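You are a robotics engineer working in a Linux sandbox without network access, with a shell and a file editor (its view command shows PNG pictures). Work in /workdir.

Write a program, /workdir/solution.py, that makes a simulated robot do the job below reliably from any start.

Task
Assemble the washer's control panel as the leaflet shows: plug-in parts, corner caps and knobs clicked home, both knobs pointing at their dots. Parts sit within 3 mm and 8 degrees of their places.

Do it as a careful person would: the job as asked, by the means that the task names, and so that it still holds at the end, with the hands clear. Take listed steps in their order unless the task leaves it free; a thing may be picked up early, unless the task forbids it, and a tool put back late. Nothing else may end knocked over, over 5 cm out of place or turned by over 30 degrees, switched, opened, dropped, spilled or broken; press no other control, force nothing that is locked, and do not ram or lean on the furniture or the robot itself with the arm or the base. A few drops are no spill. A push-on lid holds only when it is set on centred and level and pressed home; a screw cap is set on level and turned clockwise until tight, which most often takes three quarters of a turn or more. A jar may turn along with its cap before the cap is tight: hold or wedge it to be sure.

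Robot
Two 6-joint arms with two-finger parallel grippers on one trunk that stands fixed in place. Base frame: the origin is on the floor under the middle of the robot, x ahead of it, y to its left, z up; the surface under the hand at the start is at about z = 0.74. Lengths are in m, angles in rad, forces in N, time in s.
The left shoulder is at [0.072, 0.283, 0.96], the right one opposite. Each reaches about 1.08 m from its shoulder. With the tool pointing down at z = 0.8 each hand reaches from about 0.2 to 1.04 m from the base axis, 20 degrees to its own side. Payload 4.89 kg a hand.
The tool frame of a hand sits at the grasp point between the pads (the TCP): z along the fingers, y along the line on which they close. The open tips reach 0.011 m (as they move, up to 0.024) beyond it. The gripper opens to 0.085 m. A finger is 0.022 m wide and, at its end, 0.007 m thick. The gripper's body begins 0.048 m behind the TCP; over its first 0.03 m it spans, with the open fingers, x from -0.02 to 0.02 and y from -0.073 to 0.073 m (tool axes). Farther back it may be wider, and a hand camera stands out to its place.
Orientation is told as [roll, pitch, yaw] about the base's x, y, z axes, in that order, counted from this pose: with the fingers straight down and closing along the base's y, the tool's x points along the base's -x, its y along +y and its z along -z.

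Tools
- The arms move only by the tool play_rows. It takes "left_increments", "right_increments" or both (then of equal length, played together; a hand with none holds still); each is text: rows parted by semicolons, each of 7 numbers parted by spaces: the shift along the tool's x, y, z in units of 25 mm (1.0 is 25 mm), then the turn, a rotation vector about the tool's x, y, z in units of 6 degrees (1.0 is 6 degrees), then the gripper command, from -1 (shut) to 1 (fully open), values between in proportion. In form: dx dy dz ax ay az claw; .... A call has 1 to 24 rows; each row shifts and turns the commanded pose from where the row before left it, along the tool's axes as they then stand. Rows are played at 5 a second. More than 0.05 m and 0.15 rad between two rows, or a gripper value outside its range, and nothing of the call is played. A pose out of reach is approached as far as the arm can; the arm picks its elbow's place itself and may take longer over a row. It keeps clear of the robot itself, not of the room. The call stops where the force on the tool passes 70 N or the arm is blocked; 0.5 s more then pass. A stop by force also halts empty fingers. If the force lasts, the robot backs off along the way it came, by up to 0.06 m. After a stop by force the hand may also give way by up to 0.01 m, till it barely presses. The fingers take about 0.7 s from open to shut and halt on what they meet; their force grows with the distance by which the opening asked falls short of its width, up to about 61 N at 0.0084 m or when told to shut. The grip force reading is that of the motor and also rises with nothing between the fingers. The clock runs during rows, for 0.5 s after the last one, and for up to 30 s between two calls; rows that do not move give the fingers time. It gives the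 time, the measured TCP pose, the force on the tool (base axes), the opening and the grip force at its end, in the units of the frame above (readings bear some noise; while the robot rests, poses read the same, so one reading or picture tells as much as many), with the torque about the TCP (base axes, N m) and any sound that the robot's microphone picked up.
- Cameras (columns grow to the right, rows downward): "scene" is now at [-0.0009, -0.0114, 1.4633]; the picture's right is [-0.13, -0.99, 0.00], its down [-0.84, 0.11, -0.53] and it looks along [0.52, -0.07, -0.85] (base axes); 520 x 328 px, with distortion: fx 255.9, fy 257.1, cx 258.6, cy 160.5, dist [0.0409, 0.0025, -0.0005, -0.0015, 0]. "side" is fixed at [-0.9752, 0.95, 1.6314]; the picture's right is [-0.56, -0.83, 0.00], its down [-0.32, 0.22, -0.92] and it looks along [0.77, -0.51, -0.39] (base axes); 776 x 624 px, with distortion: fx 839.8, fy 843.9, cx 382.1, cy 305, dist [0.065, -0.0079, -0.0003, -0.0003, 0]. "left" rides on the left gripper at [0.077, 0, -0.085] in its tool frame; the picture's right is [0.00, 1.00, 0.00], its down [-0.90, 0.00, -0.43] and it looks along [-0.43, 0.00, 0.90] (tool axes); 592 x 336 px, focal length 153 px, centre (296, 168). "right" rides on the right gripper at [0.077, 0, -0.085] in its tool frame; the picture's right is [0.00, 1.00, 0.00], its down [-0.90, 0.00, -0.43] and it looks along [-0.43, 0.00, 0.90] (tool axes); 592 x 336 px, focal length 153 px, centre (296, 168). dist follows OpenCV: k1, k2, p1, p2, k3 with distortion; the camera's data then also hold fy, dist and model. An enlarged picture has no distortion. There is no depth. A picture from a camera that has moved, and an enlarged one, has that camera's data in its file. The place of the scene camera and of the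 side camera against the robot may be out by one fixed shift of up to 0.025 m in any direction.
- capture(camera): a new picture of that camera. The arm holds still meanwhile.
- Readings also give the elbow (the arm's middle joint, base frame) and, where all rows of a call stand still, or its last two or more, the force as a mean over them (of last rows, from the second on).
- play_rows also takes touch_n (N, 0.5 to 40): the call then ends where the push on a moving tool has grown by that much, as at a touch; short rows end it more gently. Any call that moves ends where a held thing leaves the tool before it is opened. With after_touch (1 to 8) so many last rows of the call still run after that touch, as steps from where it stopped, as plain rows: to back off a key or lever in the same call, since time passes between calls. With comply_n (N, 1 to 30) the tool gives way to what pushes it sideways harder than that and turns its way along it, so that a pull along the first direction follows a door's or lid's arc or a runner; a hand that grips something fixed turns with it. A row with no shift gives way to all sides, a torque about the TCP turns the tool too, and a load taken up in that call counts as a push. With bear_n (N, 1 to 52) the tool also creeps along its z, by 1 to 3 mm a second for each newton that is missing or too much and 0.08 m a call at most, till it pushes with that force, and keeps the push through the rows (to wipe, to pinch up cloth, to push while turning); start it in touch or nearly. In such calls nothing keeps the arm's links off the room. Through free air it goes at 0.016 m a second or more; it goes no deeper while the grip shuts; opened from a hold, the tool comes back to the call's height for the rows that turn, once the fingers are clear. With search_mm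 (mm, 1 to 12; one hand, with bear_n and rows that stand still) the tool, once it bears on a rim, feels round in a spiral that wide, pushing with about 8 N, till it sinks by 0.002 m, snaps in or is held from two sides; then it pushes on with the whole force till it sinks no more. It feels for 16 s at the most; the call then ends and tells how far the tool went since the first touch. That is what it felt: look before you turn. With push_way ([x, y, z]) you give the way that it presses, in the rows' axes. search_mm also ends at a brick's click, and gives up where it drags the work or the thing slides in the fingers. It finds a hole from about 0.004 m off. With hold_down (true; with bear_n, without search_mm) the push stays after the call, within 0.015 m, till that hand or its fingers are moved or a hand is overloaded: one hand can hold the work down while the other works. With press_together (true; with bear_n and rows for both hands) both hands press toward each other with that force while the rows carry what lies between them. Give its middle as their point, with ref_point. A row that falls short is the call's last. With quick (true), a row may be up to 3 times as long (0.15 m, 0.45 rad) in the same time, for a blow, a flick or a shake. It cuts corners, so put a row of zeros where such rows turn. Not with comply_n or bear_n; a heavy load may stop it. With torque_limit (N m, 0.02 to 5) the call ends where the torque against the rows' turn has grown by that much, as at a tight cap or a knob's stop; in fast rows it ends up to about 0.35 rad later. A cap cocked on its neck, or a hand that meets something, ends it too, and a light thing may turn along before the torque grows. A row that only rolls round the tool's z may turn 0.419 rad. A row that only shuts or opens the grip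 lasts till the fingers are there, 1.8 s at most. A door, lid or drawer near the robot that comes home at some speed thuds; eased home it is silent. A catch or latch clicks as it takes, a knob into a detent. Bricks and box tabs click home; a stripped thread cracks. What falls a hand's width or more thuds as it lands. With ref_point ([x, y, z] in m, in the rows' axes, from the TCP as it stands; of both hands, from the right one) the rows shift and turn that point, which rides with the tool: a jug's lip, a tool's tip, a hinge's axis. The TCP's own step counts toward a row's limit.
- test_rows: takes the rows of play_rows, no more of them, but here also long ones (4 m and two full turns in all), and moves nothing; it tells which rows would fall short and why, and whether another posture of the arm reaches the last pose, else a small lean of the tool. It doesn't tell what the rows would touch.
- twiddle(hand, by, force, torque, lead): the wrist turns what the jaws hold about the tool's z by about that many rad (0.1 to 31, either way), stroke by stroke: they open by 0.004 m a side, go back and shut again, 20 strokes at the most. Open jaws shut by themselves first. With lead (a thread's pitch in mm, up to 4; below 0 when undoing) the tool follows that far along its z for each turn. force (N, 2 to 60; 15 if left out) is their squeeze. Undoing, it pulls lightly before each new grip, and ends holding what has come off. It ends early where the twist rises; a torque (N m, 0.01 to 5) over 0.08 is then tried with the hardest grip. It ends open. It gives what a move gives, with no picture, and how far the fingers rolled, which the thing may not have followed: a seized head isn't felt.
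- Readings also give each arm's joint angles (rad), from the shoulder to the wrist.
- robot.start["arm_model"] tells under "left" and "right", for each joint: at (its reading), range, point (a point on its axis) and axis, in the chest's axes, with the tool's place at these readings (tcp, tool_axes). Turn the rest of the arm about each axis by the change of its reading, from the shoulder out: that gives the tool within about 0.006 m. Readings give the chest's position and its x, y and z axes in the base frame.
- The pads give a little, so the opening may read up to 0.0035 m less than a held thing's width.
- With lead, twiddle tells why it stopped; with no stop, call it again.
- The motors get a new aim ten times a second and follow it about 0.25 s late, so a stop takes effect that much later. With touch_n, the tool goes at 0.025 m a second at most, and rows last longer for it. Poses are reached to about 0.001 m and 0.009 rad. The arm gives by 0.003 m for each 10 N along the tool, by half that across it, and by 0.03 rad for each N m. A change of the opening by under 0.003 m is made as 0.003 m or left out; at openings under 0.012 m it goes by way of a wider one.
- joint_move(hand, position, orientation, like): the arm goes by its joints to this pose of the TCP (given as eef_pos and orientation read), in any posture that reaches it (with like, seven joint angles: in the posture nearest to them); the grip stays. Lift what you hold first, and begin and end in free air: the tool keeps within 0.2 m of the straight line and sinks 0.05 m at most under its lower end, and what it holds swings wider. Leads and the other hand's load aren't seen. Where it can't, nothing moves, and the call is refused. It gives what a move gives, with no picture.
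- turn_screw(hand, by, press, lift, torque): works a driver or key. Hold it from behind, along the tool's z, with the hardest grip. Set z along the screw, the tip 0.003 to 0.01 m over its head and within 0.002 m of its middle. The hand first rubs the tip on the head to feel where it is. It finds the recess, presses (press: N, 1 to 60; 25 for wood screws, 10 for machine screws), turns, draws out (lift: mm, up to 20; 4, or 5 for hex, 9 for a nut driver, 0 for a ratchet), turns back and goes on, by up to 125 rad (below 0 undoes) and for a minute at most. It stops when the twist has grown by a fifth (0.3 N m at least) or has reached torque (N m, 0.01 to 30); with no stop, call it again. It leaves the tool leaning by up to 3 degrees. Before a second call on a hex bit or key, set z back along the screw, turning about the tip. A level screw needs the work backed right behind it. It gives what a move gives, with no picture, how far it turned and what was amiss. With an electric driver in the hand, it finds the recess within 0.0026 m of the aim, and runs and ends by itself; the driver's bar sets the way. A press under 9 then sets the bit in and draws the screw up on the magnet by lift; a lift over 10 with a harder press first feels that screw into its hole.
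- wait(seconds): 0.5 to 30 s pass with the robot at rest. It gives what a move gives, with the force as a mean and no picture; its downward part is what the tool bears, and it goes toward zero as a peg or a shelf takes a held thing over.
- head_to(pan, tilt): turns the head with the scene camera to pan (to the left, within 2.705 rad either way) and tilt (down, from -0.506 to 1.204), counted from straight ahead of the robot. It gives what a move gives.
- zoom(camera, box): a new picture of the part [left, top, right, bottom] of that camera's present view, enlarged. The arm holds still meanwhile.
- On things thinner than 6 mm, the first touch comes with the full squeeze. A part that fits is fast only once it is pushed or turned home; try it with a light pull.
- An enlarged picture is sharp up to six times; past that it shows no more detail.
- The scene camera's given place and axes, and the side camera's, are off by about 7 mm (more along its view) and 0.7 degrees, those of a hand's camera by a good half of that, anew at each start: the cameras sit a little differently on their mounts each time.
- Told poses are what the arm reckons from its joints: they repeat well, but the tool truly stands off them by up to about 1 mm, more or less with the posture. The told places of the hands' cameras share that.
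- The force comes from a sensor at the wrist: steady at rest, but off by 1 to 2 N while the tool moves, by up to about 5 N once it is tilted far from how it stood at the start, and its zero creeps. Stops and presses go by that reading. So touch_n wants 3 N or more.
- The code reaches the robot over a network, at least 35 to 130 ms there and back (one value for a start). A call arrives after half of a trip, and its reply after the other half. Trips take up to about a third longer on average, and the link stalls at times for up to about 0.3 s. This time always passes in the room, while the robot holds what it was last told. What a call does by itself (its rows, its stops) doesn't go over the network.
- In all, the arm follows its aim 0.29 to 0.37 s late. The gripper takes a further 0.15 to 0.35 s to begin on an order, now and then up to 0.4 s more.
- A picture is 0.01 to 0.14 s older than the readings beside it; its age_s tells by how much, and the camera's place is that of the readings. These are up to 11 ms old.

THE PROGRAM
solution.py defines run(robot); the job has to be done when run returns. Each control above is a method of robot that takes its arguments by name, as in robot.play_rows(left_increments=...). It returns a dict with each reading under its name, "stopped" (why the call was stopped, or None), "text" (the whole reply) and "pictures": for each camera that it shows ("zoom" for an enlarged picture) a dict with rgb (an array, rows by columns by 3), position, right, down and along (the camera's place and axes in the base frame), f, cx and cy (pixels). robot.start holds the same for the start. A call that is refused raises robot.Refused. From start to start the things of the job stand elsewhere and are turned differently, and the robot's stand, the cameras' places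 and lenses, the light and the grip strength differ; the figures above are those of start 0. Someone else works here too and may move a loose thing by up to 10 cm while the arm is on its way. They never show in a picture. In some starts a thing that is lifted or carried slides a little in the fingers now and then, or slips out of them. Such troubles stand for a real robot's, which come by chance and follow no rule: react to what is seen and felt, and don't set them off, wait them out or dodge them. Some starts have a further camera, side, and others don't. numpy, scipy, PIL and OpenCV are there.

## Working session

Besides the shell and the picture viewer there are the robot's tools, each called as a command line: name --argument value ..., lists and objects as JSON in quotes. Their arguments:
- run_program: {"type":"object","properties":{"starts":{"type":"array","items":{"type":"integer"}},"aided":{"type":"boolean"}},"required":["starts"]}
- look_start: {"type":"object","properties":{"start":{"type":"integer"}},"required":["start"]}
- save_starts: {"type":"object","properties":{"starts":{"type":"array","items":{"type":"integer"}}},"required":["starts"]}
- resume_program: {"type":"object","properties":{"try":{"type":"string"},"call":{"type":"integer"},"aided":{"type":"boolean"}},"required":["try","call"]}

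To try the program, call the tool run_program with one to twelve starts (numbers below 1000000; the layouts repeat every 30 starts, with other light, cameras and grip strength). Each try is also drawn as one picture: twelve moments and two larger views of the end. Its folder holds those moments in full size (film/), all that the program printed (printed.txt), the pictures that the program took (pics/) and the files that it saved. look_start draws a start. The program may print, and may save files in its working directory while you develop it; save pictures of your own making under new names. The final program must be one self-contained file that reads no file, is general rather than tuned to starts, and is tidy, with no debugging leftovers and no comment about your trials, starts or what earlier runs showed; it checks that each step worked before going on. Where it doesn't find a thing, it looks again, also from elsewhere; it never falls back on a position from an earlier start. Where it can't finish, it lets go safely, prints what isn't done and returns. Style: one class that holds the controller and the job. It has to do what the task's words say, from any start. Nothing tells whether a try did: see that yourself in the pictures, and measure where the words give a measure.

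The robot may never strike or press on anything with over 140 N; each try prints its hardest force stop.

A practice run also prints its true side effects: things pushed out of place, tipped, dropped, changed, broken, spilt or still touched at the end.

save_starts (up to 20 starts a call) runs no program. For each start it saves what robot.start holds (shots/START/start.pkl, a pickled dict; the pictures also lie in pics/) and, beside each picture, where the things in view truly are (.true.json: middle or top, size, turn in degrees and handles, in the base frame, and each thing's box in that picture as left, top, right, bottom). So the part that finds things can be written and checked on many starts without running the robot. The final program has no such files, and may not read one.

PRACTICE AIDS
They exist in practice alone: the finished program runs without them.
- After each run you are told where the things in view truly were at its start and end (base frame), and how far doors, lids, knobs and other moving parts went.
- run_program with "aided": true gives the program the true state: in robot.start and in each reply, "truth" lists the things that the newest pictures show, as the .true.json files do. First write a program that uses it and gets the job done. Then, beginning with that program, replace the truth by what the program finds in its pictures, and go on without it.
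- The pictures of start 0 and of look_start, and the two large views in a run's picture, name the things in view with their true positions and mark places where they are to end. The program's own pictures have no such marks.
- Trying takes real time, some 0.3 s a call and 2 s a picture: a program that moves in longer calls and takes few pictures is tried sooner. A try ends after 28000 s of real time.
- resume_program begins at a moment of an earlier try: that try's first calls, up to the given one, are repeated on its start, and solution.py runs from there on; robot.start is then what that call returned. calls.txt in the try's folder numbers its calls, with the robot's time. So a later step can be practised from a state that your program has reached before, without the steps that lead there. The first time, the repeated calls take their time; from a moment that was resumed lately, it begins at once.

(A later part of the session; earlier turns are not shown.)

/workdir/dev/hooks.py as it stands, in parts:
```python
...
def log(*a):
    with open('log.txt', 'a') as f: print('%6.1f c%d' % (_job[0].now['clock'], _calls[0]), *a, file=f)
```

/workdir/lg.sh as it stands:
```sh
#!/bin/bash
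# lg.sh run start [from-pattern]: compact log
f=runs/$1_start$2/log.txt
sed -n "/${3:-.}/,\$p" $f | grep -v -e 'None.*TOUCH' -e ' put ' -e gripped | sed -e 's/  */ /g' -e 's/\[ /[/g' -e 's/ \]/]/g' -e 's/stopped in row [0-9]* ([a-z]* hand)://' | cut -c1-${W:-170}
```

run_program --starts '[83,82,85,86,90,62,63,64,65,66,67,68]'

```text
start 83: the program ran to its end; ended at 1552 s after 928 calls; force stops 0; side effects: none; picture: runs/025_start83/film.png
truly, at the start (base frame, m): control board middle [0.821, -0.059, 0.768], turned -89.0 degrees; power button middle [0.921, -0.146, 0.756], turned 56.0 degrees; programme button middle [0.829, -0.387, 0.756], turned -178.0 degrees; programme button middle [0.763, -0.388, 0.756], turned 138.0 degrees; programme button middle [0.813, -0.302, 0.756], turned -121.0 degrees; programme button middle [0.715, -0.416, 0.756], turned 176.0 degrees; start button middle [0.62, -0.35, 0.756], turned 100.0 degrees; panel fascia middle [0.667, -0.074, 0.75], turned -89.0 degrees; motor relay middle [0.655, 0.347, 0.748], turned -87.0 degrees; pump relay middle [0.893, 0.385, 0.748], turned -14.0 degrees; valve relay middle [0.946, 0.012, 0.748], turned 118.0 degrees; fuse carrier middle [0.863, 0.187, 0.745], turned 12.0 degrees; display module middle [0.597, 0.213, 0.752], turned -4.0 degrees; round buzzer middle [0.969, 0.131, 0.749], turned 71.0 degrees; corner cap middle [0.783, 0.118, 0.748], turned -44.0 degrees; corner cap middle [0.781, 0.218, 0.748], turned 42.0 degrees
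truly, at the end (base frame, m): control board middle [0.821, -0.058, 0.768], turned -89.0 degrees; power button middle [0.789, 0.031, 0.774], turned 87.0 degrees; programme button middle [0.791, -0.041, 0.774], turned -117.0 degrees; programme button middle [0.792, -0.112, 0.774], turned 138.0 degrees; programme button middle [0.791, -0.004, 0.774], turned -60.0 degrees; programme button middle [0.792, -0.077, 0.774], turned 126.0 degrees; start button middle [0.793, -0.149, 0.774], turned 132.0 degrees; panel fascia middle [0.822, -0.057, 0.79], turned -89.0 degrees; motor relay middle [0.844, 0.004, 0.763], turned -89.0 degrees; pump relay middle [0.846, -0.12, 0.763], turned 89.0 degrees; valve relay middle [0.813, 0.064, 0.763], turned 90.0 degrees; fuse carrier middle [0.818, -0.138, 0.763], turned 91.0 degrees; display module middle [0.849, -0.058, 0.768], turned 91.0 degrees; round buzzer middle [0.817, -0.18, 0.762], turned 43.0 degrees; corner cap middle [0.857, 0.078, 0.792], turned 17.0 degrees; corner cap middle [0.785, -0.195, 0.792], turned -17.0 degrees
orange relay: it is no longer where it was
orange relay: it slipped out of the fingers
display: it is no longer where it was
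white button: it slipped out of the fingers
The panel is assembled.

start 82: the program ran to its end; ended at 2087 s after 1206 calls; force stops 0; side effects: none; picture: runs/025_start82/film.png
truly, at the start (base frame, m): control board middle [0.584, 0.107, 0.768], turned -92.0 degrees; power button middle [0.625, -0.153, 0.756], turned 38.0 degrees; programme button middle [0.679, -0.248, 0.756], turned 13.0 degrees; programme button middle [0.536, -0.174, 0.756], turned -101.0 degrees; programme button middle [0.39, -0.116, 0.756], turned -51.0 degrees; programme button middle [0.646, -0.324, 0.756], turned -74.0 degrees; start button middle [0.675, -0.03, 0.756], turned -80.0 degrees; panel fascia middle [0.42, 0.1, 0.75], turned -90.0 degrees; motor relay middle [0.54, 0.397, 0.748], turned 155.0 degrees; pump relay middle [0.332, 0.234, 0.748], turned -53.0 degrees; valve relay middle [0.339, 0.298, 0.748], turned -163.0 degrees; fuse carrier middle [0.346, 0.165, 0.745], turned 95.0 degrees; display module middle [0.693, 0.069, 0.752], turned 136.0 degrees; round buzzer middle [0.472, 0.389, 0.749], turned -41.0 degrees; corner cap middle [0.53, 0.303, 0.748], turned -30.0 degrees; corner cap middle [0.529, 0.449, 0.748], turned -64.0 degrees
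truly, at the end (base frame, m): control board middle [0.584, 0.105, 0.768], turned -92.0 degrees; power button middle [0.558, 0.196, 0.774], turned 66.0 degrees; programme button middle [0.554, 0.089, 0.774], turned 72.0 degrees; programme button middle [0.556, 0.161, 0.774], turned -43.0 degrees; programme button middle [0.555, 0.125, 0.774], turned -23.0 degrees; programme button middle [0.552, 0.053, 0.774], turned -76.0 degrees; start button middle [0.551, 0.017, 0.774], turned -23.0 degrees; panel fascia middle [0.584, 0.105, 0.79], turned -92.0 degrees; motor relay middle [0.611, 0.166, 0.763], turned -92.0 degrees; pump relay middle [0.606, 0.042, 0.763], turned -91.0 degrees; valve relay middle [0.583, 0.228, 0.763], turned -93.0 degrees; fuse carrier middle [0.577, 0.025, 0.763], turned 89.0 degrees; display module middle [0.613, 0.106, 0.771], turned -92.0 degrees; round buzzer middle [0.573, -0.016, 0.762], turned -39.0 degrees; corner cap middle [0.628, 0.24, 0.792], turned -3.0 degrees; corner cap middle [0.552, 0.243, 0.792], turned -97.0 degrees
yellow relay: it is no longer where it was
buzzer: it slipped out of the fingers
fascia: it slipped out of the fingers
fascia: it does not sit right
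fascia: it does not sit right
fascia: it does not sit right
fascia: it does not sit right
corner cap: it slipped out of the fingers
knob: it slipped out of the fingers
The panel is assembled.

start 85: the program ran to its end; ended at 1434 s after 920 calls; force stops 0; side effects: none; picture: runs/025_start85/film.png
truly, at the start (base frame, m): control board middle [0.515, -0.117, 0.768], turned -89.0 degrees; power button middle [0.562, -0.326, 0.756], turned -179.0 degrees; programme button middle [0.614, -0.113, 0.756], turned -34.0 degrees; programme button middle [0.516, -0.431, 0.756], turned 180.0 degrees; programme button middle [0.61, -0.243, 0.756], turned -28.0 degrees; programme button middle [0.492, -0.491, 0.756], turned 80.0 degrees; start button middle [0.419, -0.512, 0.756], turned -127.0 degrees; panel fascia middle [0.328, -0.357, 0.75], turned 88.0 degrees; motor relay middle [0.37, 0.243, 0.748], turned 152.0 degrees; pump relay middle [0.594, 0.161, 0.748], turned -101.0 degrees; valve relay middle [0.517, 0.214, 0.748], turned 15.0 degrees; fuse carrier middle [0.356, 0.148, 0.745], turned 122.0 degrees; display module middle [0.459, 0.076, 0.752], turned -27.0 degrees; round buzzer middle [0.428, -0.141, 0.749], turned -82.0 degrees; corner cap middle [0.354, -0.118, 0.748], turned 2.0 degrees; corner cap middle [0.41, 0.166, 0.748], turned -43.0 degrees
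truly, at the end (base frame, m): control board middle [0.515, -0.117, 0.768], turned -89.0 degrees; power button middle [0.483, -0.028, 0.774], turned -147.0 degrees; programme button middle [0.485, -0.1, 0.774], turned -32.0 degrees; programme button middle [0.484, -0.064, 0.774], turned 82.0 degrees; programme button middle [0.486, -0.172, 0.774], turned -26.0 degrees; programme button middle [0.485, -0.136, 0.774], turned 171.0 degrees; start button middle [0.487, -0.208, 0.774], turned -86.0 degrees; panel fascia middle [0.514, -0.117, 0.79], turned -89.0 degrees; pump relay middle [0.54, -0.179, 0.763], turned -90.0 degrees; valve relay middle [0.507, 0.004, 0.763], turned 91.0 degrees; display module middle [0.543, -0.117, 0.768], turned -89.0 degrees; corner cap middle [0.474, 0.018, 0.792], turned 3.0 degrees; corner cap middle [0.555, -0.253, 0.792], turned -159.0 degrees; corner cap middle [0.479, -0.254, 0.792], turned 115.0 degrees; corner cap middle [0.55, 0.019, 0.792], turned 158.0 degrees; selector knob middle [0.535, -0.017, 0.794], turned -90.0 degrees
white button: it slipped out of the fingers
white button: it slipped out of the fingers
fascia: no arm can take it from where it is
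fascia: it slipped out of the fingers
corner cap: it slipped out of the fingers
knob: it slipped out of the fingers
The panel is assembled.

start 86: the program ran to its end; ended at 1454 s after 904 calls; force stops 0; side effects: none; picture: runs/025_start86/film.png
truly, at the start (base frame, m): control board middle [0.501, -0.01, 0.768], turned -90.0 degrees; power button middle [0.447, -0.289, 0.756], turned -31.0 degrees; programme button middle [0.647, -0.247, 0.756], turned -45.0 degrees; programme button middle [0.524, -0.282, 0.756], turned 59.0 degrees; programme button middle [0.554, -0.405, 0.756], turned 87.0 degrees; programme button middle [0.579, -0.302, 0.756], turned 145.0 degrees; start button middle [0.459, -0.353, 0.756], turned -42.0 degrees; panel fascia middle [0.373, -0.028, 0.75], turned -92.0 degrees; motor relay middle [0.641, 0.074, 0.748], turned -51.0 degrees; pump relay middle [0.602, 0.249, 0.748], turned 177.0 degrees; valve relay middle [0.621, 0.159, 0.748], turned 10.0 degrees; fuse carrier middle [0.358, 0.184, 0.745], turned 126.0 degrees; display module middle [0.533, 0.19, 0.752], turned 178.0 degrees; round buzzer middle [0.543, 0.328, 0.749], turned -151.0 degrees; corner cap middle [0.454, 0.178, 0.748], turned 22.0 degrees; corner cap middle [0.497, 0.247, 0.748], turned 146.0 degrees
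truly, at the end (base frame, m): control board middle [0.501, -0.01, 0.768], turned -90.0 degrees; power button middle [0.471, 0.08, 0.774], turned -2.0 degrees; programme button middle [0.471, 0.044, 0.774], turned 15.0 degrees; programme button middle [0.472, -0.029, 0.774], turned 119.0 degrees; programme button middle [0.471, -0.065, 0.774], turned 87.0 degrees; programme button middle [0.471, 0.008, 0.774], turned -56.0 degrees; start button middle [0.471, -0.1, 0.774], turned -20.0 degrees; panel fascia middle [0.501, -0.011, 0.79], turned -90.0 degrees; motor relay middle [0.525, 0.052, 0.764], turned 89.0 degrees; pump relay middle [0.525, -0.072, 0.763], turned -90.0 degrees; valve relay middle [0.495, 0.112, 0.763], turned -90.0 degrees; fuse carrier middle [0.497, -0.09, 0.763], turned -90.0 degrees; display module middle [0.529, -0.01, 0.768], turned -90.0 degrees; round buzzer middle [0.496, -0.132, 0.762], turned -150.0 degrees; corner cap middle [0.464, -0.146, 0.792], turned 52.0 degrees; corner cap middle [0.539, 0.126, 0.792], turned 116.0 degrees
fuse: it slipped out of the fingers
fuse: it is no longer where it was
white button: it slipped out of the fingers
green button: it slipped out of the fingers
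corner cap: it slipped out of the fingers
The panel is assembled.

start 90: the program ran to its end; ended at 1658 s after 1045 calls; force stops 0; side effects: none; picture: runs/025_start90/film.png
truly, at the start (base frame, m): control board middle [0.504, -0.045, 0.768], turned -91.0 degrees; power button middle [0.594, -0.268, 0.756], turned -103.0 degrees; programme button middle [0.602, 0.034, 0.756], turned -78.0 degrees; programme button middle [0.578, -0.373, 0.756], turned -45.0 degrees; programme button middle [0.62, -0.2, 0.756], turned -17.0 degrees; programme button middle [0.527, -0.422, 0.756], turned 124.0 degrees; start button middle [0.427, -0.331, 0.756], turned -76.0 degrees; panel fascia middle [0.341, -0.045, 0.75], turned -95.0 degrees; motor relay middle [0.61, 0.086, 0.748], turned 37.0 degrees; pump relay middle [0.471, 0.145, 0.748], turned -48.0 degrees; valve relay middle [0.294, 0.195, 0.748], turned -111.0 degrees; fuse carrier middle [0.582, 0.283, 0.745], turned -140.0 degrees; display module middle [0.582, 0.216, 0.752], turned 115.0 degrees; round buzzer middle [0.673, 0.228, 0.749], turned -39.0 degrees; corner cap middle [0.651, 0.023, 0.748], turned 37.0 degrees; corner cap middle [0.495, 0.195, 0.748], turned 87.0 degrees
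truly, at the end (base frame, m): control board middle [0.504, -0.044, 0.768], turned -91.0 degrees; power button middle [0.476, 0.046, 0.774], turned -74.0 degrees; programme button middle [0.475, 0.01, 0.774], turned -96.0 degrees; programme button middle [0.473, -0.098, 0.774], turned -46.0 degrees; programme button middle [0.474, -0.026, 0.774], turned 43.0 degrees; programme button middle [0.474, -0.062, 0.774], turned -146.0 degrees; start button middle [0.473, -0.134, 0.774], turned -46.0 degrees; panel fascia middle [0.503, -0.043, 0.79], turned -91.0 degrees; motor relay middle [0.529, 0.018, 0.763], turned -91.0 degrees; pump relay middle [0.527, -0.106, 0.763], turned 89.0 degrees; fuse carrier middle [0.499, -0.124, 0.763], turned 90.0 degrees; display module middle [0.532, -0.044, 0.767], turned 89.0 degrees; round buzzer middle [0.496, -0.166, 0.762], turned -40.0 degrees; corner cap middle [0.544, 0.091, 0.792], turned 38.0 degrees; corner cap middle [0.54, -0.181, 0.792], turned -173.0 degrees; corner cap middle [0.464, -0.179, 0.792], turned 164.0 degrees
blue relay: it slipped out of the fingers
blue relay: it is no longer where it was
display: it slipped out of the fingers
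fascia: it slipped out of the fingers
corner cap: it slipped out of the fingers
corner cap: it slipped out of the fingers
corner cap: the fingers met something on their way down
corner cap: the fingers met something on their way down
corner cap: the fingers met something on their way down
The panel is assembled.

start 62: the program ran to its end; ended at 1633 s after 996 calls; force stops 0; side effects: none; picture: runs/025_start62/film.png
truly, at the start (base frame, m): control board middle [0.477, -0.133, 0.768], turned -77.0 degrees; power button middle [0.261, -0.358, 0.756], turned 114.0 degrees; programme button middle [0.357, -0.376, 0.756], turned -159.0 degrees; programme button middle [0.611, -0.149, 0.756], turned 107.0 degrees; programme button middle [0.544, -0.406, 0.756], turned 113.0 degrees; programme button middle [0.404, -0.337, 0.756], turned -127.0 degrees; start button middle [0.681, -0.388, 0.756], turned -1.0 degrees; panel fascia middle [0.301, -0.111, 0.75], turned -88.0 degrees; motor relay middle [0.627, -0.06, 0.748], turned -32.0 degrees; pump relay middle [0.288, 0.222, 0.748], turned -179.0 degrees; valve relay middle [0.58, 0.095, 0.748], turned 12.0 degrees; fuse carrier middle [0.373, 0.276, 0.745], turned 26.0 degrees; display module middle [0.513, 0.133, 0.752], turned 95.0 degrees; round buzzer middle [0.652, 0.202, 0.749], turned -12.0 degrees; corner cap middle [0.463, 0.111, 0.748], turned -116.0 degrees; corner cap middle [0.337, 0.151, 0.748], turned 89.0 degrees
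truly, at the end (base frame, m): control board middle [0.477, -0.133, 0.768], turned -77.0 degrees; power button middle [0.428, -0.052, 0.774], turned -129.0 degrees; programme button middle [0.452, -0.157, 0.774], turned -56.0 degrees; programme button middle [0.444, -0.122, 0.774], turned 120.0 degrees; programme button middle [0.461, -0.193, 0.774], turned 126.0 degrees; programme button middle [0.437, -0.087, 0.774], turned -54.0 degrees; start button middle [0.468, -0.228, 0.774], turned 41.0 degrees; panel fascia middle [0.478, -0.133, 0.79], turned -77.0 degrees; motor relay middle [0.487, -0.067, 0.763], turned -78.0 degrees; valve relay middle [0.444, -0.016, 0.763], turned -77.0 degrees; fuse carrier middle [0.491, -0.212, 0.764], turned -77.0 degrees; display module middle [0.505, -0.127, 0.767], turned -77.0 degrees; round buzzer middle [0.499, -0.253, 0.762], turned 0.0 degrees; corner cap middle [0.545, -0.257, 0.792], turned -141.0 degrees; corner cap middle [0.471, -0.274, 0.792], turned 73.0 degrees; corner cap middle [0.41, -0.009, 0.792], turned 33.0 degrees
orange relay: it slipped out of the fingers
fuse: it slipped out of the fingers
red button: it slipped out of the fingers
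fascia: it slipped out of the fingers
corner cap: it slipped out of the fingers
The panel is assembled.

start 63: the program ran to its end; ended at 1441 s after 903 calls; force stops 0; side effects: none; picture: runs/025_start63/film.png
truly, at the start (base frame, m): control board middle [0.57, 0.0, 0.768], turned -90.0 degrees; power button middle [0.678, -0.199, 0.756], turned -84.0 degrees; programme button middle [0.435, -0.263, 0.756], turned -154.0 degrees; programme button middle [0.656, -0.077, 0.756], turned -91.0 degrees; programme button middle [0.59, -0.386, 0.756], turned -175.0 degrees; programme button middle [0.412, -0.2, 0.756], turned -74.0 degrees; start button middle [0.536, -0.42, 0.756], turned 147.0 degrees; panel fascia middle [0.424, 0.029, 0.75], turned -97.0 degrees; motor relay middle [0.743, 0.348, 0.748], turned -4.0 degrees; pump relay middle [0.676, -0.036, 0.748], turned -87.0 degrees; valve relay middle [0.574, 0.389, 0.748], turned -129.0 degrees; fuse carrier middle [0.528, 0.321, 0.745], turned -13.0 degrees; display module middle [0.56, 0.248, 0.752], turned 20.0 degrees; round buzzer middle [0.54, 0.178, 0.749], turned 93.0 degrees; corner cap middle [0.651, 0.169, 0.748], turned -117.0 degrees; corner cap middle [0.397, 0.243, 0.748], turned -123.0 degrees
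truly, at the end (base frame, m): control board middle [0.571, -0.001, 0.768], turned -90.0 degrees; power button middle [0.541, 0.09, 0.774], turned -54.0 degrees; programme button middle [0.541, 0.053, 0.774], turned -95.0 degrees; programme button middle [0.541, -0.054, 0.774], turned -92.0 degrees; programme button middle [0.541, -0.018, 0.774], turned -115.0 degrees; programme button middle [0.541, 0.017, 0.774], turned -14.0 degrees; start button middle [0.541, -0.091, 0.774], turned -153.0 degrees; panel fascia middle [0.571, -0.001, 0.79], turned -90.0 degrees; motor relay middle [0.595, 0.061, 0.763], turned 90.0 degrees; pump relay middle [0.595, -0.063, 0.763], turned -90.0 degrees; valve relay middle [0.565, 0.121, 0.763], turned 90.0 degrees; fuse carrier middle [0.567, -0.081, 0.763], turned -89.0 degrees; display module middle [0.599, -0.001, 0.768], turned -90.0 degrees; round buzzer middle [0.566, -0.123, 0.762], turned 152.0 degrees; corner cap middle [0.609, 0.135, 0.792], turned -147.0 degrees; corner cap middle [0.61, -0.137, 0.792], turned -153.0 degrees
blue relay: it slipped out of the fingers
fuse: it slipped out of the fingers
corner cap: it slipped out of the fingers
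The panel is assembled.

start 64: the program ran to its end; ended at 1396 s after 895 calls; force stops 0; side effects: none; picture: runs/025_start64/film.png
truly, at the start (base frame, m): control board middle [0.456, -0.079, 0.768], turned -94.0 degrees; power button middle [0.431, -0.355, 0.756], turned 175.0 degrees; programme button middle [0.689, -0.326, 0.756], turned -103.0 degrees; programme button middle [0.642, -0.303, 0.756], turned -19.0 degrees; programme button middle [0.498, -0.27, 0.756], turned -59.0 degrees; programme button middle [0.296, -0.331, 0.756], turned -177.0 degrees; start button middle [0.432, -0.442, 0.756], turned -49.0 degrees; panel fascia middle [0.289, -0.135, 0.75], turned -82.0 degrees; motor relay middle [0.519, 0.187, 0.748], turned -48.0 degrees; pump relay middle [0.578, 0.092, 0.748], turned 120.0 degrees; valve relay middle [0.519, 0.105, 0.748], turned 23.0 degrees; fuse carrier middle [0.603, -0.012, 0.745], turned -82.0 degrees; display module middle [0.665, 0.286, 0.752], turned 23.0 degrees; round buzzer middle [0.266, 0.281, 0.749], turned 134.0 degrees; corner cap middle [0.363, 0.054, 0.748], turned 120.0 degrees; corner cap middle [0.371, 0.184, 0.748], turned 71.0 degrees
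truly, at the end (base frame, m): control board middle [0.514, -0.084, 0.768], turned -93.0 degrees; power button middle [0.489, 0.008, 0.774], turned -158.0 degrees; programme button middle [0.485, -0.064, 0.774], turned -46.0 degrees; programme button middle [0.483, -0.1, 0.774], turned 38.0 degrees; programme button middle [0.481, -0.136, 0.774], turned -62.0 degrees; programme button middle [0.487, -0.028, 0.774], turned -120.0 degrees; start button middle [0.479, -0.172, 0.774], turned 8.0 degrees; panel fascia middle [0.515, -0.084, 0.79], turned -93.0 degrees; motor relay middle [0.541, -0.023, 0.763], turned -93.0 degrees; pump relay middle [0.535, -0.147, 0.763], turned 87.0 degrees; valve relay middle [0.514, 0.038, 0.763], turned 87.0 degrees; fuse carrier middle [0.506, -0.164, 0.763], turned 87.0 degrees; display module middle [0.542, -0.086, 0.768], turned -93.0 degrees; corner cap middle [0.559, 0.05, 0.792], turned 117.0 degrees; corner cap middle [0.483, 0.054, 0.792], turned 8.0 degrees; corner cap middle [0.545, -0.222, 0.792], turned -159.0 degrees
yellow relay: the board is no longer where it was
fuse: it did not meet the table
fuse: the left arm did not get there (it fell short)
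knob: it slipped out of the fingers
The panel is assembled.

start 65: the program ran to its end; ended at 1818 s after 1101 calls; force stops 0; side effects: none; picture: runs/025_start65/film.png
truly, at the start (base frame, m): control board middle [0.485, 0.028, 0.768], turned -87.0 degrees; power button middle [0.599, -0.306, 0.756], turned 117.0 degrees; programme button middle [0.451, -0.352, 0.756], turned -135.0 degrees; programme button middle [0.53, -0.276, 0.756], turned 72.0 degrees; programme button middle [0.595, -0.124, 0.756], turned -9.0 degrees; programme button middle [0.583, -0.262, 0.756], turned 50.0 degrees; start button middle [0.236, -0.052, 0.756], turned -46.0 degrees; panel fascia middle [0.32, 0.0, 0.75], turned -90.0 degrees; motor relay middle [0.51, 0.482, 0.748], turned 51.0 degrees; pump relay middle [0.485, 0.227, 0.748], turned 67.0 degrees; valve relay middle [0.59, 0.387, 0.748], turned -82.0 degrees; fuse carrier middle [0.617, 0.335, 0.745], turned 110.0 degrees; display module middle [0.422, 0.408, 0.752], turned 89.0 degrees; round buzzer middle [0.652, 0.395, 0.749], turned -160.0 degrees; corner cap middle [0.411, 0.211, 0.748], turned -21.0 degrees; corner cap middle [0.502, 0.296, 0.748], turned 72.0 degrees
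truly, at the end (base frame, m): control board middle [0.486, 0.027, 0.768], turned -87.0 degrees; power button middle [0.451, 0.116, 0.774], turned 150.0 degrees; programme button middle [0.456, 0.008, 0.774], turned -72.0 degrees; programme button middle [0.455, 0.044, 0.774], turned 136.0 degrees; programme button middle [0.453, 0.08, 0.774], turned 24.0 degrees; programme button middle [0.458, -0.028, 0.774], turned 132.0 degrees; start button middle [0.46, -0.064, 0.774], turned -73.0 degrees; panel fascia middle [0.486, 0.027, 0.79], turned -87.0 degrees; motor relay middle [0.507, 0.09, 0.763], turned 92.0 degrees; pump relay middle [0.512, -0.033, 0.763], turned -87.0 degrees; valve relay middle [0.474, 0.149, 0.763], turned 93.0 degrees; fuse carrier middle [0.485, -0.053, 0.763], turned 93.0 degrees; display module middle [0.514, 0.029, 0.767], turned -88.0 degrees; round buzzer middle [0.485, -0.095, 0.762], turned -159.0 degrees; corner cap middle [0.517, 0.165, 0.792], turned -17.0 degrees; corner cap middle [0.53, -0.107, 0.792], turned 114.0 degrees
buzzer: it slipped out of the fingers
white button: it slipped out of the fingers
fascia: it slipped out of the fingers
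corner cap: it slipped out of the fingers
corner cap: it would not go in
corner cap: it would not go in
corner cap: it does not sit right
The panel is assembled.

start 66: the program ran to its end; ended at 3032 s after 1554 calls; force stops 0; side effects: none; picture: runs/025_start66/film.png
truly, at the start (base frame, m): control board middle [0.576, -0.103, 0.768], turned -89.0 degrees; power button middle [0.68, -0.131, 0.756], turned -58.0 degrees; programme button middle [0.685, -0.253, 0.756], turned 155.0 degrees; programme button middle [0.627, -0.364, 0.756], turned -77.0 degrees; programme button middle [0.549, -0.299, 0.756], turned -15.0 degrees; programme button middle [0.42, -0.331, 0.756], turned -93.0 degrees; start button middle [0.677, -0.21, 0.756], turned 22.0 degrees; panel fascia middle [0.445, -0.09, 0.75], turned -89.0 degrees; motor relay middle [0.692, 0.036, 0.748], turned 169.0 degrees; pump relay middle [0.563, 0.232, 0.748], turned -151.0 degrees; valve relay middle [0.622, 0.127, 0.748], turned 50.0 degrees; fuse carrier middle [0.709, 0.27, 0.745], turned -87.0 degrees; display module middle [0.439, 0.25, 0.752], turned 83.0 degrees; round buzzer middle [0.731, 0.193, 0.749], turned 54.0 degrees; corner cap middle [0.458, 0.09, 0.748], turned -114.0 degrees; corner cap middle [0.623, 0.196, 0.748], turned -128.0 degrees
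truly, at the end (base frame, m): control board middle [0.576, -0.101, 0.768], turned -88.0 degrees; power button middle [0.68, -0.131, 0.756], turned -58.0 degrees; programme button middle [0.685, -0.253, 0.756], turned 155.0 degrees; programme button middle [0.627, -0.364, 0.756], turned -77.0 degrees; programme button middle [0.549, -0.299, 0.756], turned -15.0 degrees; programme button middle [0.42, -0.331, 0.756], turned -93.0 degrees; start button middle [0.677, -0.21, 0.756], turned 22.0 degrees; panel fascia middle [0.445, -0.09, 0.75], turned -89.0 degrees; motor relay middle [0.598, -0.038, 0.763], turned -89.0 degrees; pump relay middle [0.601, -0.162, 0.763], turned -88.0 degrees; valve relay middle [0.567, 0.021, 0.763], turned 93.0 degrees; fuse carrier middle [0.574, -0.181, 0.763], turned -89.0 degrees; display module middle [0.576, 0.119, 0.755], turned -96.0 degrees; round buzzer middle [0.605, -0.115, 0.761], turned 135.0 degrees; corner cap middle [0.458, 0.09, 0.748], turned -114.0 degrees; corner cap middle [0.623, 0.196, 0.748], turned -128.0 degrees
buzzer: it slipped out of the fingers
buzzer: it was not found
display: the left arm did not get there (it fell short)
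display: it slipped out of the fingers
display: the left arm did not get there (it fell short)
buzzer: it was not found
buzzer: it was not found
display: the left arm did not get there (it fell short)
display: the left arm did not get there (it fell short)
display: the left arm did not get there (it fell short)
display: the left arm did not get there (it fell short)
buzzer: it was not found
display: the left arm did not get there (it fell short)
display: the left arm did not get there (it fell short)
display: the left arm did not get there (it fell short)
buzzer: it was not found
Not done: buzzer, display, red button, white button, white button, white button, white button, green button, fascia, corner cap, corner cap, corner cap, corner cap, knob, knob

start 67: the program ran to its end; ended at 1246 s after 808 calls; force stops 0; side effects: none; picture: runs/025_start67/film.png
truly, at the start (base frame, m): control board middle [0.549, 0.009, 0.768], turned -80.0 degrees; power button middle [0.663, -0.036, 0.756], turned -57.0 degrees; programme button middle [0.427, -0.344, 0.756], turned -126.0 degrees; programme button middle [0.571, -0.205, 0.756], turned 87.0 degrees; programme button middle [0.486, -0.414, 0.756], turned 30.0 degrees; programme button middle [0.37, -0.291, 0.756], turned -150.0 degrees; start button middle [0.595, -0.521, 0.756], turned -125.0 degrees; panel fascia middle [0.339, -0.095, 0.75], turned -93.0 degrees; motor relay middle [0.3, 0.115, 0.748], turned 63.0 degrees; pump relay middle [0.347, 0.095, 0.748], turned 174.0 degrees; valve relay middle [0.669, 0.273, 0.748], turned 78.0 degrees; fuse carrier middle [0.434, 0.326, 0.745], turned -177.0 degrees; display module middle [0.559, 0.304, 0.752], turned 1.0 degrees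; round buzzer middle [0.332, 0.26, 0.749], turned 32.0 degrees; corner cap middle [0.521, 0.211, 0.748], turned -76.0 degrees; corner cap middle [0.443, 0.277, 0.748], turned -168.0 degrees
truly, at the end (base frame, m): control board middle [0.549, 0.008, 0.768], turned -80.0 degrees; power button middle [0.503, 0.091, 0.774], turned -46.0 degrees; programme button middle [0.522, -0.015, 0.774], turned -56.0 degrees; programme button middle [0.51, 0.056, 0.774], turned 157.0 degrees; programme button middle [0.529, -0.051, 0.774], turned 70.0 degrees; programme button middle [0.516, 0.02, 0.774], turned -80.0 degrees; start button middle [0.536, -0.086, 0.774], turned -55.0 degrees; panel fascia middle [0.549, 0.007, 0.79], turned -80.0 degrees; pump relay middle [0.584, -0.049, 0.763], turned 100.0 degrees; valve relay middle [0.521, 0.127, 0.763], turned 99.0 degrees; fuse carrier middle [0.559, -0.072, 0.763], turned 100.0 degrees; display module middle [0.576, 0.013, 0.768], turned -80.0 degrees; corner cap middle [0.562, 0.148, 0.792], turned -96.0 degrees; corner cap middle [0.487, 0.135, 0.792], turned 173.0 degrees; corner cap middle [0.536, -0.133, 0.792], turned 101.0 degrees; corner cap middle [0.611, -0.119, 0.792], turned -161.0 degrees
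knob: it slipped out of the fingers
The panel is assembled.

start 68: the program ran to its end; ended at 2125 s after 1223 calls; force stops 0; side effects: none; picture: runs/025_start68/film.png
truly, at the start (base frame, m): control board middle [0.542, -0.112, 0.768], turned -87.0 degrees; power button middle [0.376, -0.383, 0.756], turned -169.0 degrees; programme button middle [0.653, -0.228, 0.756], turned -110.0 degrees; programme button middle [0.566, -0.479, 0.756], turned 177.0 degrees; programme button middle [0.641, -0.181, 0.756], turned 81.0 degrees; programme button middle [0.612, -0.3, 0.756], turned -44.0 degrees; start button middle [0.63, -0.467, 0.756], turned 15.0 degrees; panel fascia middle [0.377, -0.118, 0.75], turned 97.0 degrees; motor relay middle [0.616, 0.117, 0.748], turned -35.0 degrees; pump relay middle [0.625, 0.17, 0.748], turned 34.0 degrees; valve relay middle [0.395, 0.154, 0.748], turned 149.0 degrees; fuse carrier middle [0.653, -0.065, 0.745], turned -42.0 degrees; display module middle [0.426, 0.217, 0.752], turned -78.0 degrees; round buzzer middle [0.655, -0.131, 0.749], turned -12.0 degrees; corner cap middle [0.439, 0.102, 0.748], turned 43.0 degrees; corner cap middle [0.552, 0.129, 0.748], turned -158.0 degrees
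truly, at the end (base frame, m): control board middle [0.542, -0.112, 0.768], turned -87.0 degrees; power button middle [0.508, -0.024, 0.774], turned -106.0 degrees; programme button middle [0.51, -0.059, 0.774], turned -83.0 degrees; programme button middle [0.515, -0.168, 0.774], turned -152.0 degrees; programme button middle [0.513, -0.131, 0.774], turned 143.0 degrees; programme button middle [0.511, -0.096, 0.774], turned 19.0 degrees; start button middle [0.517, -0.203, 0.774], turned 77.0 degrees; panel fascia middle [0.543, -0.112, 0.79], turned -87.0 degrees; motor relay middle [0.563, -0.049, 0.763], turned -88.0 degrees; pump relay middle [0.569, -0.173, 0.763], turned -88.0 degrees; valve relay middle [0.53, 0.009, 0.763], turned -87.0 degrees; fuse carrier middle [0.542, -0.192, 0.763], turned 92.0 degrees; display module middle [0.57, -0.111, 0.768], turned 93.0 degrees; round buzzer middle [0.542, -0.234, 0.762], turned -9.0 degrees; corner cap middle [0.587, -0.246, 0.792], turned 16.0 degrees; corner cap middle [0.511, -0.25, 0.792], turned 146.0 degrees
display: it slipped out of the fingers
white button: it slipped out of the fingers
white button: it slipped out of the fingers
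white button: it slipped out of the fingers
fascia: it slipped out of the fingers
corner cap: it slipped out of the fingers
corner cap: the fingers did not close on it
corner cap: the fingers did not close on it
corner cap: it slipped out of the fingers
knob: it slipped out of the fingers
The panel is assembled.
```

```bash
cd /workdir && W=210 ./lg.sh 025 82 'PLAN display' | awk '/PLAN display plumb/{f=1} f' | sed '/PLAN red button/q' | head -40; echo ...; W=210 ./lg.sh 025 82 'PLAN fascia' | sed '/PLAN corner cap/q' | grep -v -E ' (load|board|off) ' | head -90
```

```text
 783.4 c423 PLAN display plumb left [706.7 65.4 740.] [0. 0. 166.1] -> [612.1 105.8 752.3] [0. 0. 88.] score 15.3 w 24.0 +9.0
 788.6 c425 pick 136 0.58 735 [-0.2 0.1 0.] [0. 0. -0.] 0.0328
 793.8 c428 down [-0.5 -0.3 0.3] [0.2 -0. -0.]
 795.6 c430 load 137 [0.52, 0.52, 0.52] 797 [0.3 -0.1 0.] [0.2 0. 0.2]
 799.5 c432 load 138 [0.47, 0.47, 0.17] 789 [0. -0.5 -0.2] [0.8 -0.1 0.3]
 799.5 c433 board 139 0.58 914 [-0. -0.5 0.] [0. 0. -0.3]
 801.4 c435 load 140 [0.44, 0.44, 0.16] 648 [0. 0. -0.1] [-0. -0.1 0.]
 801.4 c435 board 140 0.59 591 [0.1 0.5 0.] [0. 0. 0.]
 801.4 c435 off [-0.3 0.7 11.4] [0. 0.4 0.5]
 802.9 c437 load 141 [0.44, 0.43, 0.16] 645 [0. 0.1 0.] [-0.1 0. -0.1]
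 802.9 c437 board 141 0.58 571 [-0.3 -0.1 0.] [0. 0. 0.]
 802.9 c437 off [-0.2 -0.4 11.3] [-0. 0.3 0.1]
 804.9 c438 push 4 [-0.1 -0.4 6.9] [-0. 0.3 0.1] [-0.4, -0.4, 1.2] 0.024
 806.6 c439 push 12 [-0.2 -0.7 7.] [-0. 0.2 0.1] [-1.0, -0.1, 1.2] 0.024
 808.8 c440 push 20 [-0.4 -1.1 6.5] [-0.1 -0.3 0.2] [-0.6, 0.3, 0.9] 0.024
 808.8 c441 load 142 [0.48, 0.48, 0.48] 639 [0.2 -0.6 -0.] [0.9 0.6 0.5]
 808.8 c441 board 142 0.58 545 [0.4 -0. 0.] [0. 0. -0.1]
 808.8 c441 off [0. -0.3 6.7] [0.9 -0.9 -0.3]
 817.8 c442 search ['the left tool went since the first touch: [-0.005, -0.0012, 0.0004]'] [-1.5, -1.2, 1.6] [-1.1 4.3 7.1] [0.6 -0.4 -1.]
 819.7 c443 push 20 [-1.1 4.3 7.1] [0.6 -0.5 -1.] [-1.4, -1.1, 1.4] 0.024
 822.1 c446 load 143 [0.44, 0.43, 0.15] 646 [-0. 0.1 0.] [-0.1 0.1 -0.3]
 822.1 c446 board 143 0.57 579 [0.3 -0.2 0.] [0. 0. -0.2]
 822.1 c446 off [-0.1 -0.1 11.1] [0.1 -0.3 0.3]
 824.1 c447 push 4 [0.1 -0.5 7.] [0. -0.3 0.4] [-1.0, -0.7, -0.2] 0.024
 825.7 c448 push 12 [0.1 -0.6 7.] [0. -0.3 0.4] [-0.5, -0.2, 0.6] 0.024
 827.7 c449 push 20 [-0.1 -0.6 6.5] [-0.1 -0.5 0.5] [-0.6, -0.6, 0.2] 0.024
 827.7 c450 load 144 [0.47, 0.46, 0.47] 632 [0.6 -0.3 0.] [0.5 1.3 0.1]
 827.7 c450 board 144 0.6 549 [0.2 0.2 0.] [0. 0. -0.1]
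 827.7 c450 off [0.2 -0.1 6.5] [0.4 -1.7 0.5]
 845.5 c451 search ['the left tool went since the first touch: [-0.0014, -0.0028, -0.002]'] [0.9, 2.3, 6.6] [-1.4 1.6 4.2] [0.8 -2.9 0.3]
 848.0 c452 push 20 [-2.7 1.1 0.4] [0.7 -2.6 0.3] [0.7, -1.5, 1.4] 0.024
 850.4 c453 push 30 [-2.5 1.2 0.2] [0.7 -2.5 0.3] [1.9, 0.0, 1.8] 0.024
 852.6 c454 push 40 [-2.7 1.1 -0.1] [0.9 -2.4 0.3] [-0.2, -0.9, 1.0] 0.024
 863.6 c461 tamp False 0.0038832192447005864 [-1.2, -1.1, 3.4]
 874.6 c468 seen 145 3 [1.1 -0.5 0.] [0. 0. 0.1] 0.27 [1.6 -0.5 1.2] [0. 0. -3.]
 884.8 c473 examine red button 149 [(0.82, [0.0, 0.0, 1.0]), (0.29, [0.0, -0.0, -1.0]), (0.25, [-0.1, 1.0, -0.1]), (0.21, [1.0, 0.3, -0.1])]
 884.8 c473 PLAN red button plumb right [624.8 -152.5 740.] [0. 0. 0.] -> [557.4 196.3 758.] [0. 0. 27.5] score 13.2 w 16.0 +9.0
...
1135.2 c645 PLAN fascia plumb left [419.9 99.3 740.] [-0. -0. -90.3] -> [583.3 105. 780.] [-0. -0. -92.5] score 11.5 w 12.0 +9.0
1141.1 c647 pick 221 0.98 308 [-0.3 -0.4 0.] [0. 0. 0.] 0.0208
1147.5 c651 down [-0.4 0.6 -0.1] [-0.1 0. -0.1]
1157.4 c660 TROUBLE fascia it slipped out of the fingers
1194.9 c681 fascia 0.52 [0.58370626 0.10550193 0.78]
1197.5 c683 fascia 0.49 [0.5833082 0.10588595 0.78]
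1211.9 c689 inspect fascia 235 3 0.83 [583.5 105.8 788.1] [7.1 -7.6 -92.2] [583. 106. 790.]
1211.9 c689 PLAN fascia plumb left [583.5 105.8 788.1] [7.1 -7.6 -92.2] -> [583.4 104.7 780.] [-0. -0. -92.4] score 12.7 w 12.0 +9.0
1222.8 c692 pick 238 0.89 270 [-0. -0.1 0.] [-0. -0. -0.] 0.0212
1226.8 c694 down [0.3 -0.2 -0.5] [-0.1 -0.1 -0.3]
1236.8 c703 push 4 [-0.4 0.4 11.] [-0. 0.2 -0.2] [-1.1, 0.0, -0.1] 0.012
1238.6 c704 push 12 [0.3 0.7 10.] [0. 0.5 0.] [-1.1, 0.0, -1.3] 0.012
1240.8 c705 push 20 [0.1 0.1 7.9] [0.4 0.5 0.] [-0.4, -0.2, 0.7] 0.012
1254.3 c713 seen 243 3 [2.5 -1.1 0.] [0. 0. -0.] 0.8 [-3.2 1.2 7.4] [9.4 -0.1 -0.1]
1254.3 c713 TROUBLE fascia it does not sit right
1290.1 c733 fascia 0.51 [0.58368266 0.10514844 0.78]
1292.7 c735 fascia 0.47 [0.58316269 0.10523621 0.78]
1307.3 c741 inspect fascia 255 3 0.75 [583.3 105.2 788.] [7. -7.4 -92.3] [583. 105. 790.]
1307.3 c741 PLAN fascia plumb left [583.3 105.2 788.] [7. -7.4 -92.3] -> [583.2 104.9 780.] [-0. -0. -92.5] score 12.8 w 12.0 +9.0
1318.2 c744 pick 258 0.87 271 [-0.3 -0.1 0.] [-0. -0. -0.] 0.0208
1323.4 c747 down [-0.8 0.2 0.2] [0.1 -0.1 -0.3]
1335.3 c758 push 4 [-0.2 0.6 10.4] [0.1 0.2 -0.3] [-0.7, 0.2, 0.8] 0.012
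1337.0 c759 push 12 [-0.1 0.4 10.3] [0.1 0.2 -0.2] [-0.6, 0.9, -0.6] 0.012
1339.1 c760 push 20 [0.4 0.4 9.] [0.3 0.6 -0.3] [-0.5, -0.7, -0.3] 0.012
1353.2 c769 seen 264 3 [0.3 0.7 0.] [0. 0. -0.2] 0.8 [-0.3 -0.4 7.8] [9.9 -0. 0.]
1353.2 c769 TROUBLE fascia it does not sit right
1391.3 c790 fascia 0.48 [0.58327633 0.10465478 0.78]
1394.0 c792 fascia 0.46 [0.58251492 0.1044669 0.78]
1407.9 c798 inspect fascia 276 3 0.8 [583.1 104.8 788.7] [7.2 -7.7 -92.4] [583. 104. 790.]
1407.9 c798 PLAN fascia plumb left [583.1 104.8 788.7] [7.2 -7.7 -92.4] -> [583. 104.8 780.] [-0. -0. -92.5] score 13.1 w 12.0 +9.0
1419.7 c801 pick 279 0.86 269 [0.1 -0.1 0.] [-0. -0. -0.] 0.0212
1423.8 c803 down [-0.5 0.2 -0.2] [-0.2 -0.3 0.2]
1433.8 c812 push 4 [-0.6 0.4 10.8] [-0.3 -0. 0.1] [-0.8, 0.0, -1.8] 0.012
1435.5 c813 push 12 [-0.1 0.5 10.4] [-0.1 0.2 0.2] [0.2, -0.4, 0.5] 0.012
1437.5 c814 push 20 [0.3 0. 8.5] [-0.1 0.2 0.] [0.0, -0.1, -1.1] 0.0124
1450.4 c822 seen 284 3 [-0.1 0.7 0.] [0. 0. -0.1] 0.81 [-0.1 -0.4 7.7] [9.8 -0.1 0.]
1450.4 c822 TROUBLE fascia it does not sit right
1486.1 c841 fascia 0.49 [0.58332586 0.10435509 0.78]
1488.7 c843 fascia 0.47 [0.58249199 0.10486415 0.78]
1502.7 c849 inspect fascia 296 3 0.82 [583.3 104.8 788.4] [7.3 -7.7 -92.4] [582. 105. 790.]
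1502.7 c849 PLAN fascia plumb left [583.3 104.8 788.4] [7.3 -7.7 -92.4] -> [583.2 104.7 780.] [-0. -0. -92.5] score 12.9 w 12.0 +9.0
1514.7 c852 pick 299 0.87 266 [0.3 0.3 -0.] [0. 0. 0.] 0.0204
1519.8 c855 down [0.1 0.6 -0.5] [-0.3 -0.3 0.1]
1529.8 c864 push 4 [0.4 0.3 10.5] [-0.2 0.2 -0.1] [-0.3, -0.2, 0.6] 0.012
1531.7 c865 push 12 [0.5 0.1 10.2] [-0.2 0.2 -0.1] [-0.1, 0.3, -0.6] 0.012
1533.7 c866 push 20 [0.5 -0.3 8.9] [0.1 0.1 0.1] [-0.5, -0.2, -0.2] 0.012
1546.6 c874 seen 304 3 [-0.3 -0.3 0.] [0. 0. 0.] 0.84 [0.3 0.9 7.8] [9.7 -0. -0.2]
1546.6 c874 TROUBLE fascia it does not sit right
1580.6 c893 fascia 0.5 [0.58364248 0.10448701 0.78]
1583.1 c895 fascia 0.43 [0.58399926 0.10492123 0.78]
1597.7 c901 inspect fascia 316 3 0.78 [583.6 104.7 788.1] [7.2 -7.6 -92.4] [584. 105. 790.]
1597.7 c901 PLAN fascia plumb left [583.6 104.7 788.1] [7.2 -7.6 -92.4] -> [583.2 104.9 780.] [-0. -0. -92.5] score 12.9 w 12.0 +9.0
1608.5 c904 pick 319 0.88 264 [0. -0.1 0.] [0. 0. 0.] 0.0204
1613.7 c907 down [0.1 0.2 -0.3] [-0.1 0.1 0.]
1625.4 c918 push 4 [-0.3 0.8 10.4] [-0.4 0.2 -0.1] [-0.4, -0.9, -1.0] 0.012
1628.1 c919 push 12 [-0.2 0.7 -0.1] [-0.1 0.2 -0.1] [-0.7, -0.5, 1.2] 0.012
1640.6 c927 seen 325 3 [0. 0.9 0.] [0. 0. -0.2] 0.85 [-0.3 -0.4 0.] [-0.1 -0. -0.]
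1645.3 c930 examine corner cap 329 [(0.94, [0.0, 0.0, 1.0]), (0.83, [0.0, -0.0, -1.0]), (0.4, [-0.2, -1.0, -0.0]), (0.34, [0.9, 0.3, -0.0])]
1645.3 c930 PLAN corner cap plumb left [529.4 448.5 740.] [0. 0. 0.] -> [552.6 242.2 784.] [0. 0. -32.6] score 12.1 w 16.0 +9.0
```

```bash
cd /workdir && cat > pushes.py <<'E'
import sys,glob,re
import numpy as np
pat=sys.argv[2] if len(sys.argv)>2 else ''
for f in sorted(sum((glob.glob(f'/workdir/runs/{r}_start*/log.txt') for r in sys.argv[1].split(',')),[])):
    cur=None;out=[]
    for l in open(f):
        l=re.sub(r'\s+',' ',l).replace('[ ','[').replace(' ]',']')
        m=re.search(r'PLAN (.*) (plumb|tipping|leaning|odd) (\w)',l)
        if m:
            if cur and cur[1]: out.append(cur)
            cur=[m.group(1)+' '+m.group(3),[],None]
            continue
        if not cur: continue
        m=re.search(r' off \[(\S+) (\S+) (\S+)\] \[(\S+) (\S+) (\S+)\]',l)
        if m: cur[2]='(%s,%s|%s,%s,%s)'%(m.group(1),m.group(2),m.group(4),m.group(5),m.group(6))
        m=re.search(r'push (\d+) \[(\S+) (\S+) (\S+)\]',l)
        if m:
            if m.group(1)=='4': cur[1].append(cur[2])
            cur[1].append('%s:%.1f'%(m.group(1),float(m.group(4))))
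        if 'snap' in l: cur[1].append('SNAP')
        if ' search' in l: cur[1].append('search'+''.join(re.findall(r'\[[-0-9., ]+\]',l)[:1]))
        m=re.search(r'tamp (\w+) (\S+)',l)
        if m: cur[1].append('tamp %s %.1f'%(m.group(1),float(m.group(2))*1000))
        m=re.search(r'seen \d+ \d+ \[.*?\] \[.*?\] (\S+) \[(\S+) (\S+) (\S+)\]',l)
        if m: cur[1].append('seen %s z%s'%(m.group(1),m.group(4)))
        if 'TROUBLE' in l: cur[1].append('!'+l.split('TROUBLE')[1].strip()[-22:])
    if cur and cur[1]: out.append(cur)
    for c in out:
        s=' '.join(map(str,c[1]))
        if re.search(pat,c[0]+' '+s) and ':' in s: print(f.split('/')[3].replace('_start',':'),c[0],s)
E
python3 pushes.py 019,020,024,025 '^display'
```

```text
019:32 display l (0.,0.|0.2,-0.2,0.2) 4:7.1 12:5.9 20:3.9 SNAP 30:0.1
019:34 display l (0.3,-0.1|0.,0.3,-0.2) 4:5.1 12:3.5 SNAP 20:-0.1
019:36 display l (0.1,0.1|0.1,-0.1,0.3) 4:5.9 12:4.9 20:3.1 SNAP 30:-0.3
019:37 display l (0.,0.3|0.1,-0.1,-0.1) 4:6.8 12:5.5 20:5.0 30:3.1 SNAP 40:-0.4
020:38 display l (0.1,-0.4|0.1,-0.1,0.1) 4:5.4 12:3.2 SNAP 20:-0.2 seen 0.81 z-0.2
020:39 display l (0.1,-0.1|-0.2,-0.1,-0.2) 4:6.2 12:5.2 20:3.1 SNAP 30:-0.3 seen 0.82 z-0.3
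020:40 display l (-0.1,0.5|0.3,0.3,-0.) 4:6.0 12:4.9 20:3.9 SNAP 30:-0.3 seen 0.79 z-0.1
020:41 display l (0.6,0.3|0.,0.1,0.1) 4:6.4 12:4.9 20:3.3 SNAP 30:-0.4 seen 0.83 z-0.3
020:42 display l (0.2,-0.1|0.,0.1,-0.3) 4:6.8 12:5.4 20:4.2 30:2.1 SNAP 40:-0.2 seen 0.83 z-0.2
020:43 display l (0.,-0.1|0.1,0.,-0.) 4:6.3 12:5.2 20:3.9 SNAP 30:0.2 seen 0.7 z-0.1
020:44 display l (0.2,0.5|-0.4,0.1,-0.2) 4:5.7 12:4.0 SNAP 20:-0.0 seen 0.78 z-0.1
020:45 display l (-0.1,-0.1|0.1,0.,0.) 4:5.4 12:3.5 SNAP 20:-0.0 seen 0.83 z-0.2
020:46 display l (0.1,-0.|-0.1,0.3,-0.1) 4:6.1 12:4.6 20:3.0 SNAP 30:-0.5 seen 0.83 z-0.2
020:47 display l (0.1,-0.2|-0.3,0.2,0.1) 4:5.5 12:3.8 SNAP 20:-0.0 seen 0.81 z-0.
020:48 display l (-0.4,0.2|0.2,-0.2,0.) 4:7.4 12:4.8 20:2.6 SNAP 30:0.1 seen 0.82 z-0.2
020:49 display l (-0.4,0.1|-0.3,0.3,0.1) 4:6.4 12:5.3 20:3.9 SNAP 30:0.3 seen 0.76 z-0.3
024:50 display l (-0.1,-0.2|0.2,-0.1,0.) 4:7.6 12:5.1 20:3.8 SNAP 30:-0.1 seen 0.75 z-0.1
024:51 display l (-0.3,-0.1|-0.3,-0.2,-0.2) 4:6.2 12:4.7 20:3.3 SNAP 30:-0.3 seen 0.79 z-0.2
024:53 display r (0.3,-0.1|0.2,-0.1,0.1) 4:5.3 12:4.6 20:2.9 SNAP 30:-0.7 seen 0.79 z-0.3
024:54 display l (0.1,-0.|0.2,0.,0.1) 4:6.2 12:5.2 20:3.4 SNAP 30:-0.3 seen 0.62 z-0.3
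024:56 display l (0.4,0.4|0.4,-0.3,-0.2) 4:6.0 12:4.0 20:2.0 SNAP 30:-0.2 seen 0.75 z-0.2
024:57 display r (-0.1,0.3|-0.4,0.3,-0.2) 4:6.7 12:5.6 20:4.2 SNAP 30:0.3 seen 0.82 z-0.
024:58 display l (-0.2,-0.3|0.3,0.1,-0.2) 4:7.2 12:4.3 SNAP 20:0.6 seen 0.74 z0.3
024:59 display r (-0.1,-0.3|0.1,-0.1,-0.1) 4:6.4 12:5.9 20:5.1 30:2.0 SNAP 40:0.1 seen 0.79 z-0.1
024:60 display l (0.1,0.3|-0.1,0.1,-0.4) 4:6.9 12:5.7 20:5.3 30:2.3 SNAP 40:-0.1 seen 0.77 z-0.2
024:61 display l (0.1,-0.4|-0.1,0.3,0.1) 4:5.9 12:4.5 SNAP 20:0.9 seen 0.64 z0.1
025:62 display l (0.1,0.|0.3,0.1,-0.1) 4:5.9 12:5.0 20:3.2 SNAP 30:-0.1 seen 0.77 z-0.2
025:63 display l (-0.2,0.1|0.2,-0.,-0.) 4:5.7 12:3.7 SNAP 20:-0.3 seen 0.8 z-0.1
025:64 display l (-0.2,-0.1|0.2,0.4,0.1) 4:6.1 12:4.0 SNAP 20:-0.1 seen 0.8 z-0.1
025:65 display l (-0.2,0.4|0.1,-0.1,-0.3) 4:5.7 12:3.4 SNAP 20:-0.1 seen 0.76 z-0.2
025:67 display l (-0.1,0.5|-0.1,-0.3,0.) 4:6.1 12:5.1 20:3.4 SNAP 30:-0.2 seen 0.79 z-0.
025:68 display l (-0.4,-0.3|-0.2,-0.2,0.2) 4:5.4 12:3.6 20:2.6 SNAP 30:-0.3 seen 0.82 z-0.1
025:82 display l (-0.2,-0.4|-0.,0.3,0.1) 4:6.9 12:7.0 20:6.5 search[-0.005, -0.0012, 0.0004] 20:7.1 (-0.1,-0.1|0.1,-0.3,0.3) 4:7.0 12:7.0 20:6.5 search[-0.0014, -0.0028, -0.002] 20:0.4 30:0.2 40:-0.1 tamp False 3.9 seen 0.27 z1.2
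025:83 display r (0.1,0.6|-0.2,-0.2,-0.1) 4:6.5 12:5.0 20:3.8 SNAP 30:-0.4 seen 0.8 z-0.2
025:85 display l (0.,-0.2|0.,0.,0.3) 4:5.9 12:5.1 SNAP 20:0.8 seen 0.77 z0.5
025:86 display l (-0.2,0.3|0.,-0.1,-0.1) 4:6.4 12:5.5 20:3.9 SNAP 30:0.4 seen 0.81 z-0.1
025:90 display r (-0.2,0.1|-0.1,-0.3,0.2) 4:5.7 12:5.0 20:3.1 SNAP 30:-0.2 seen 0.85 z-0.2
```

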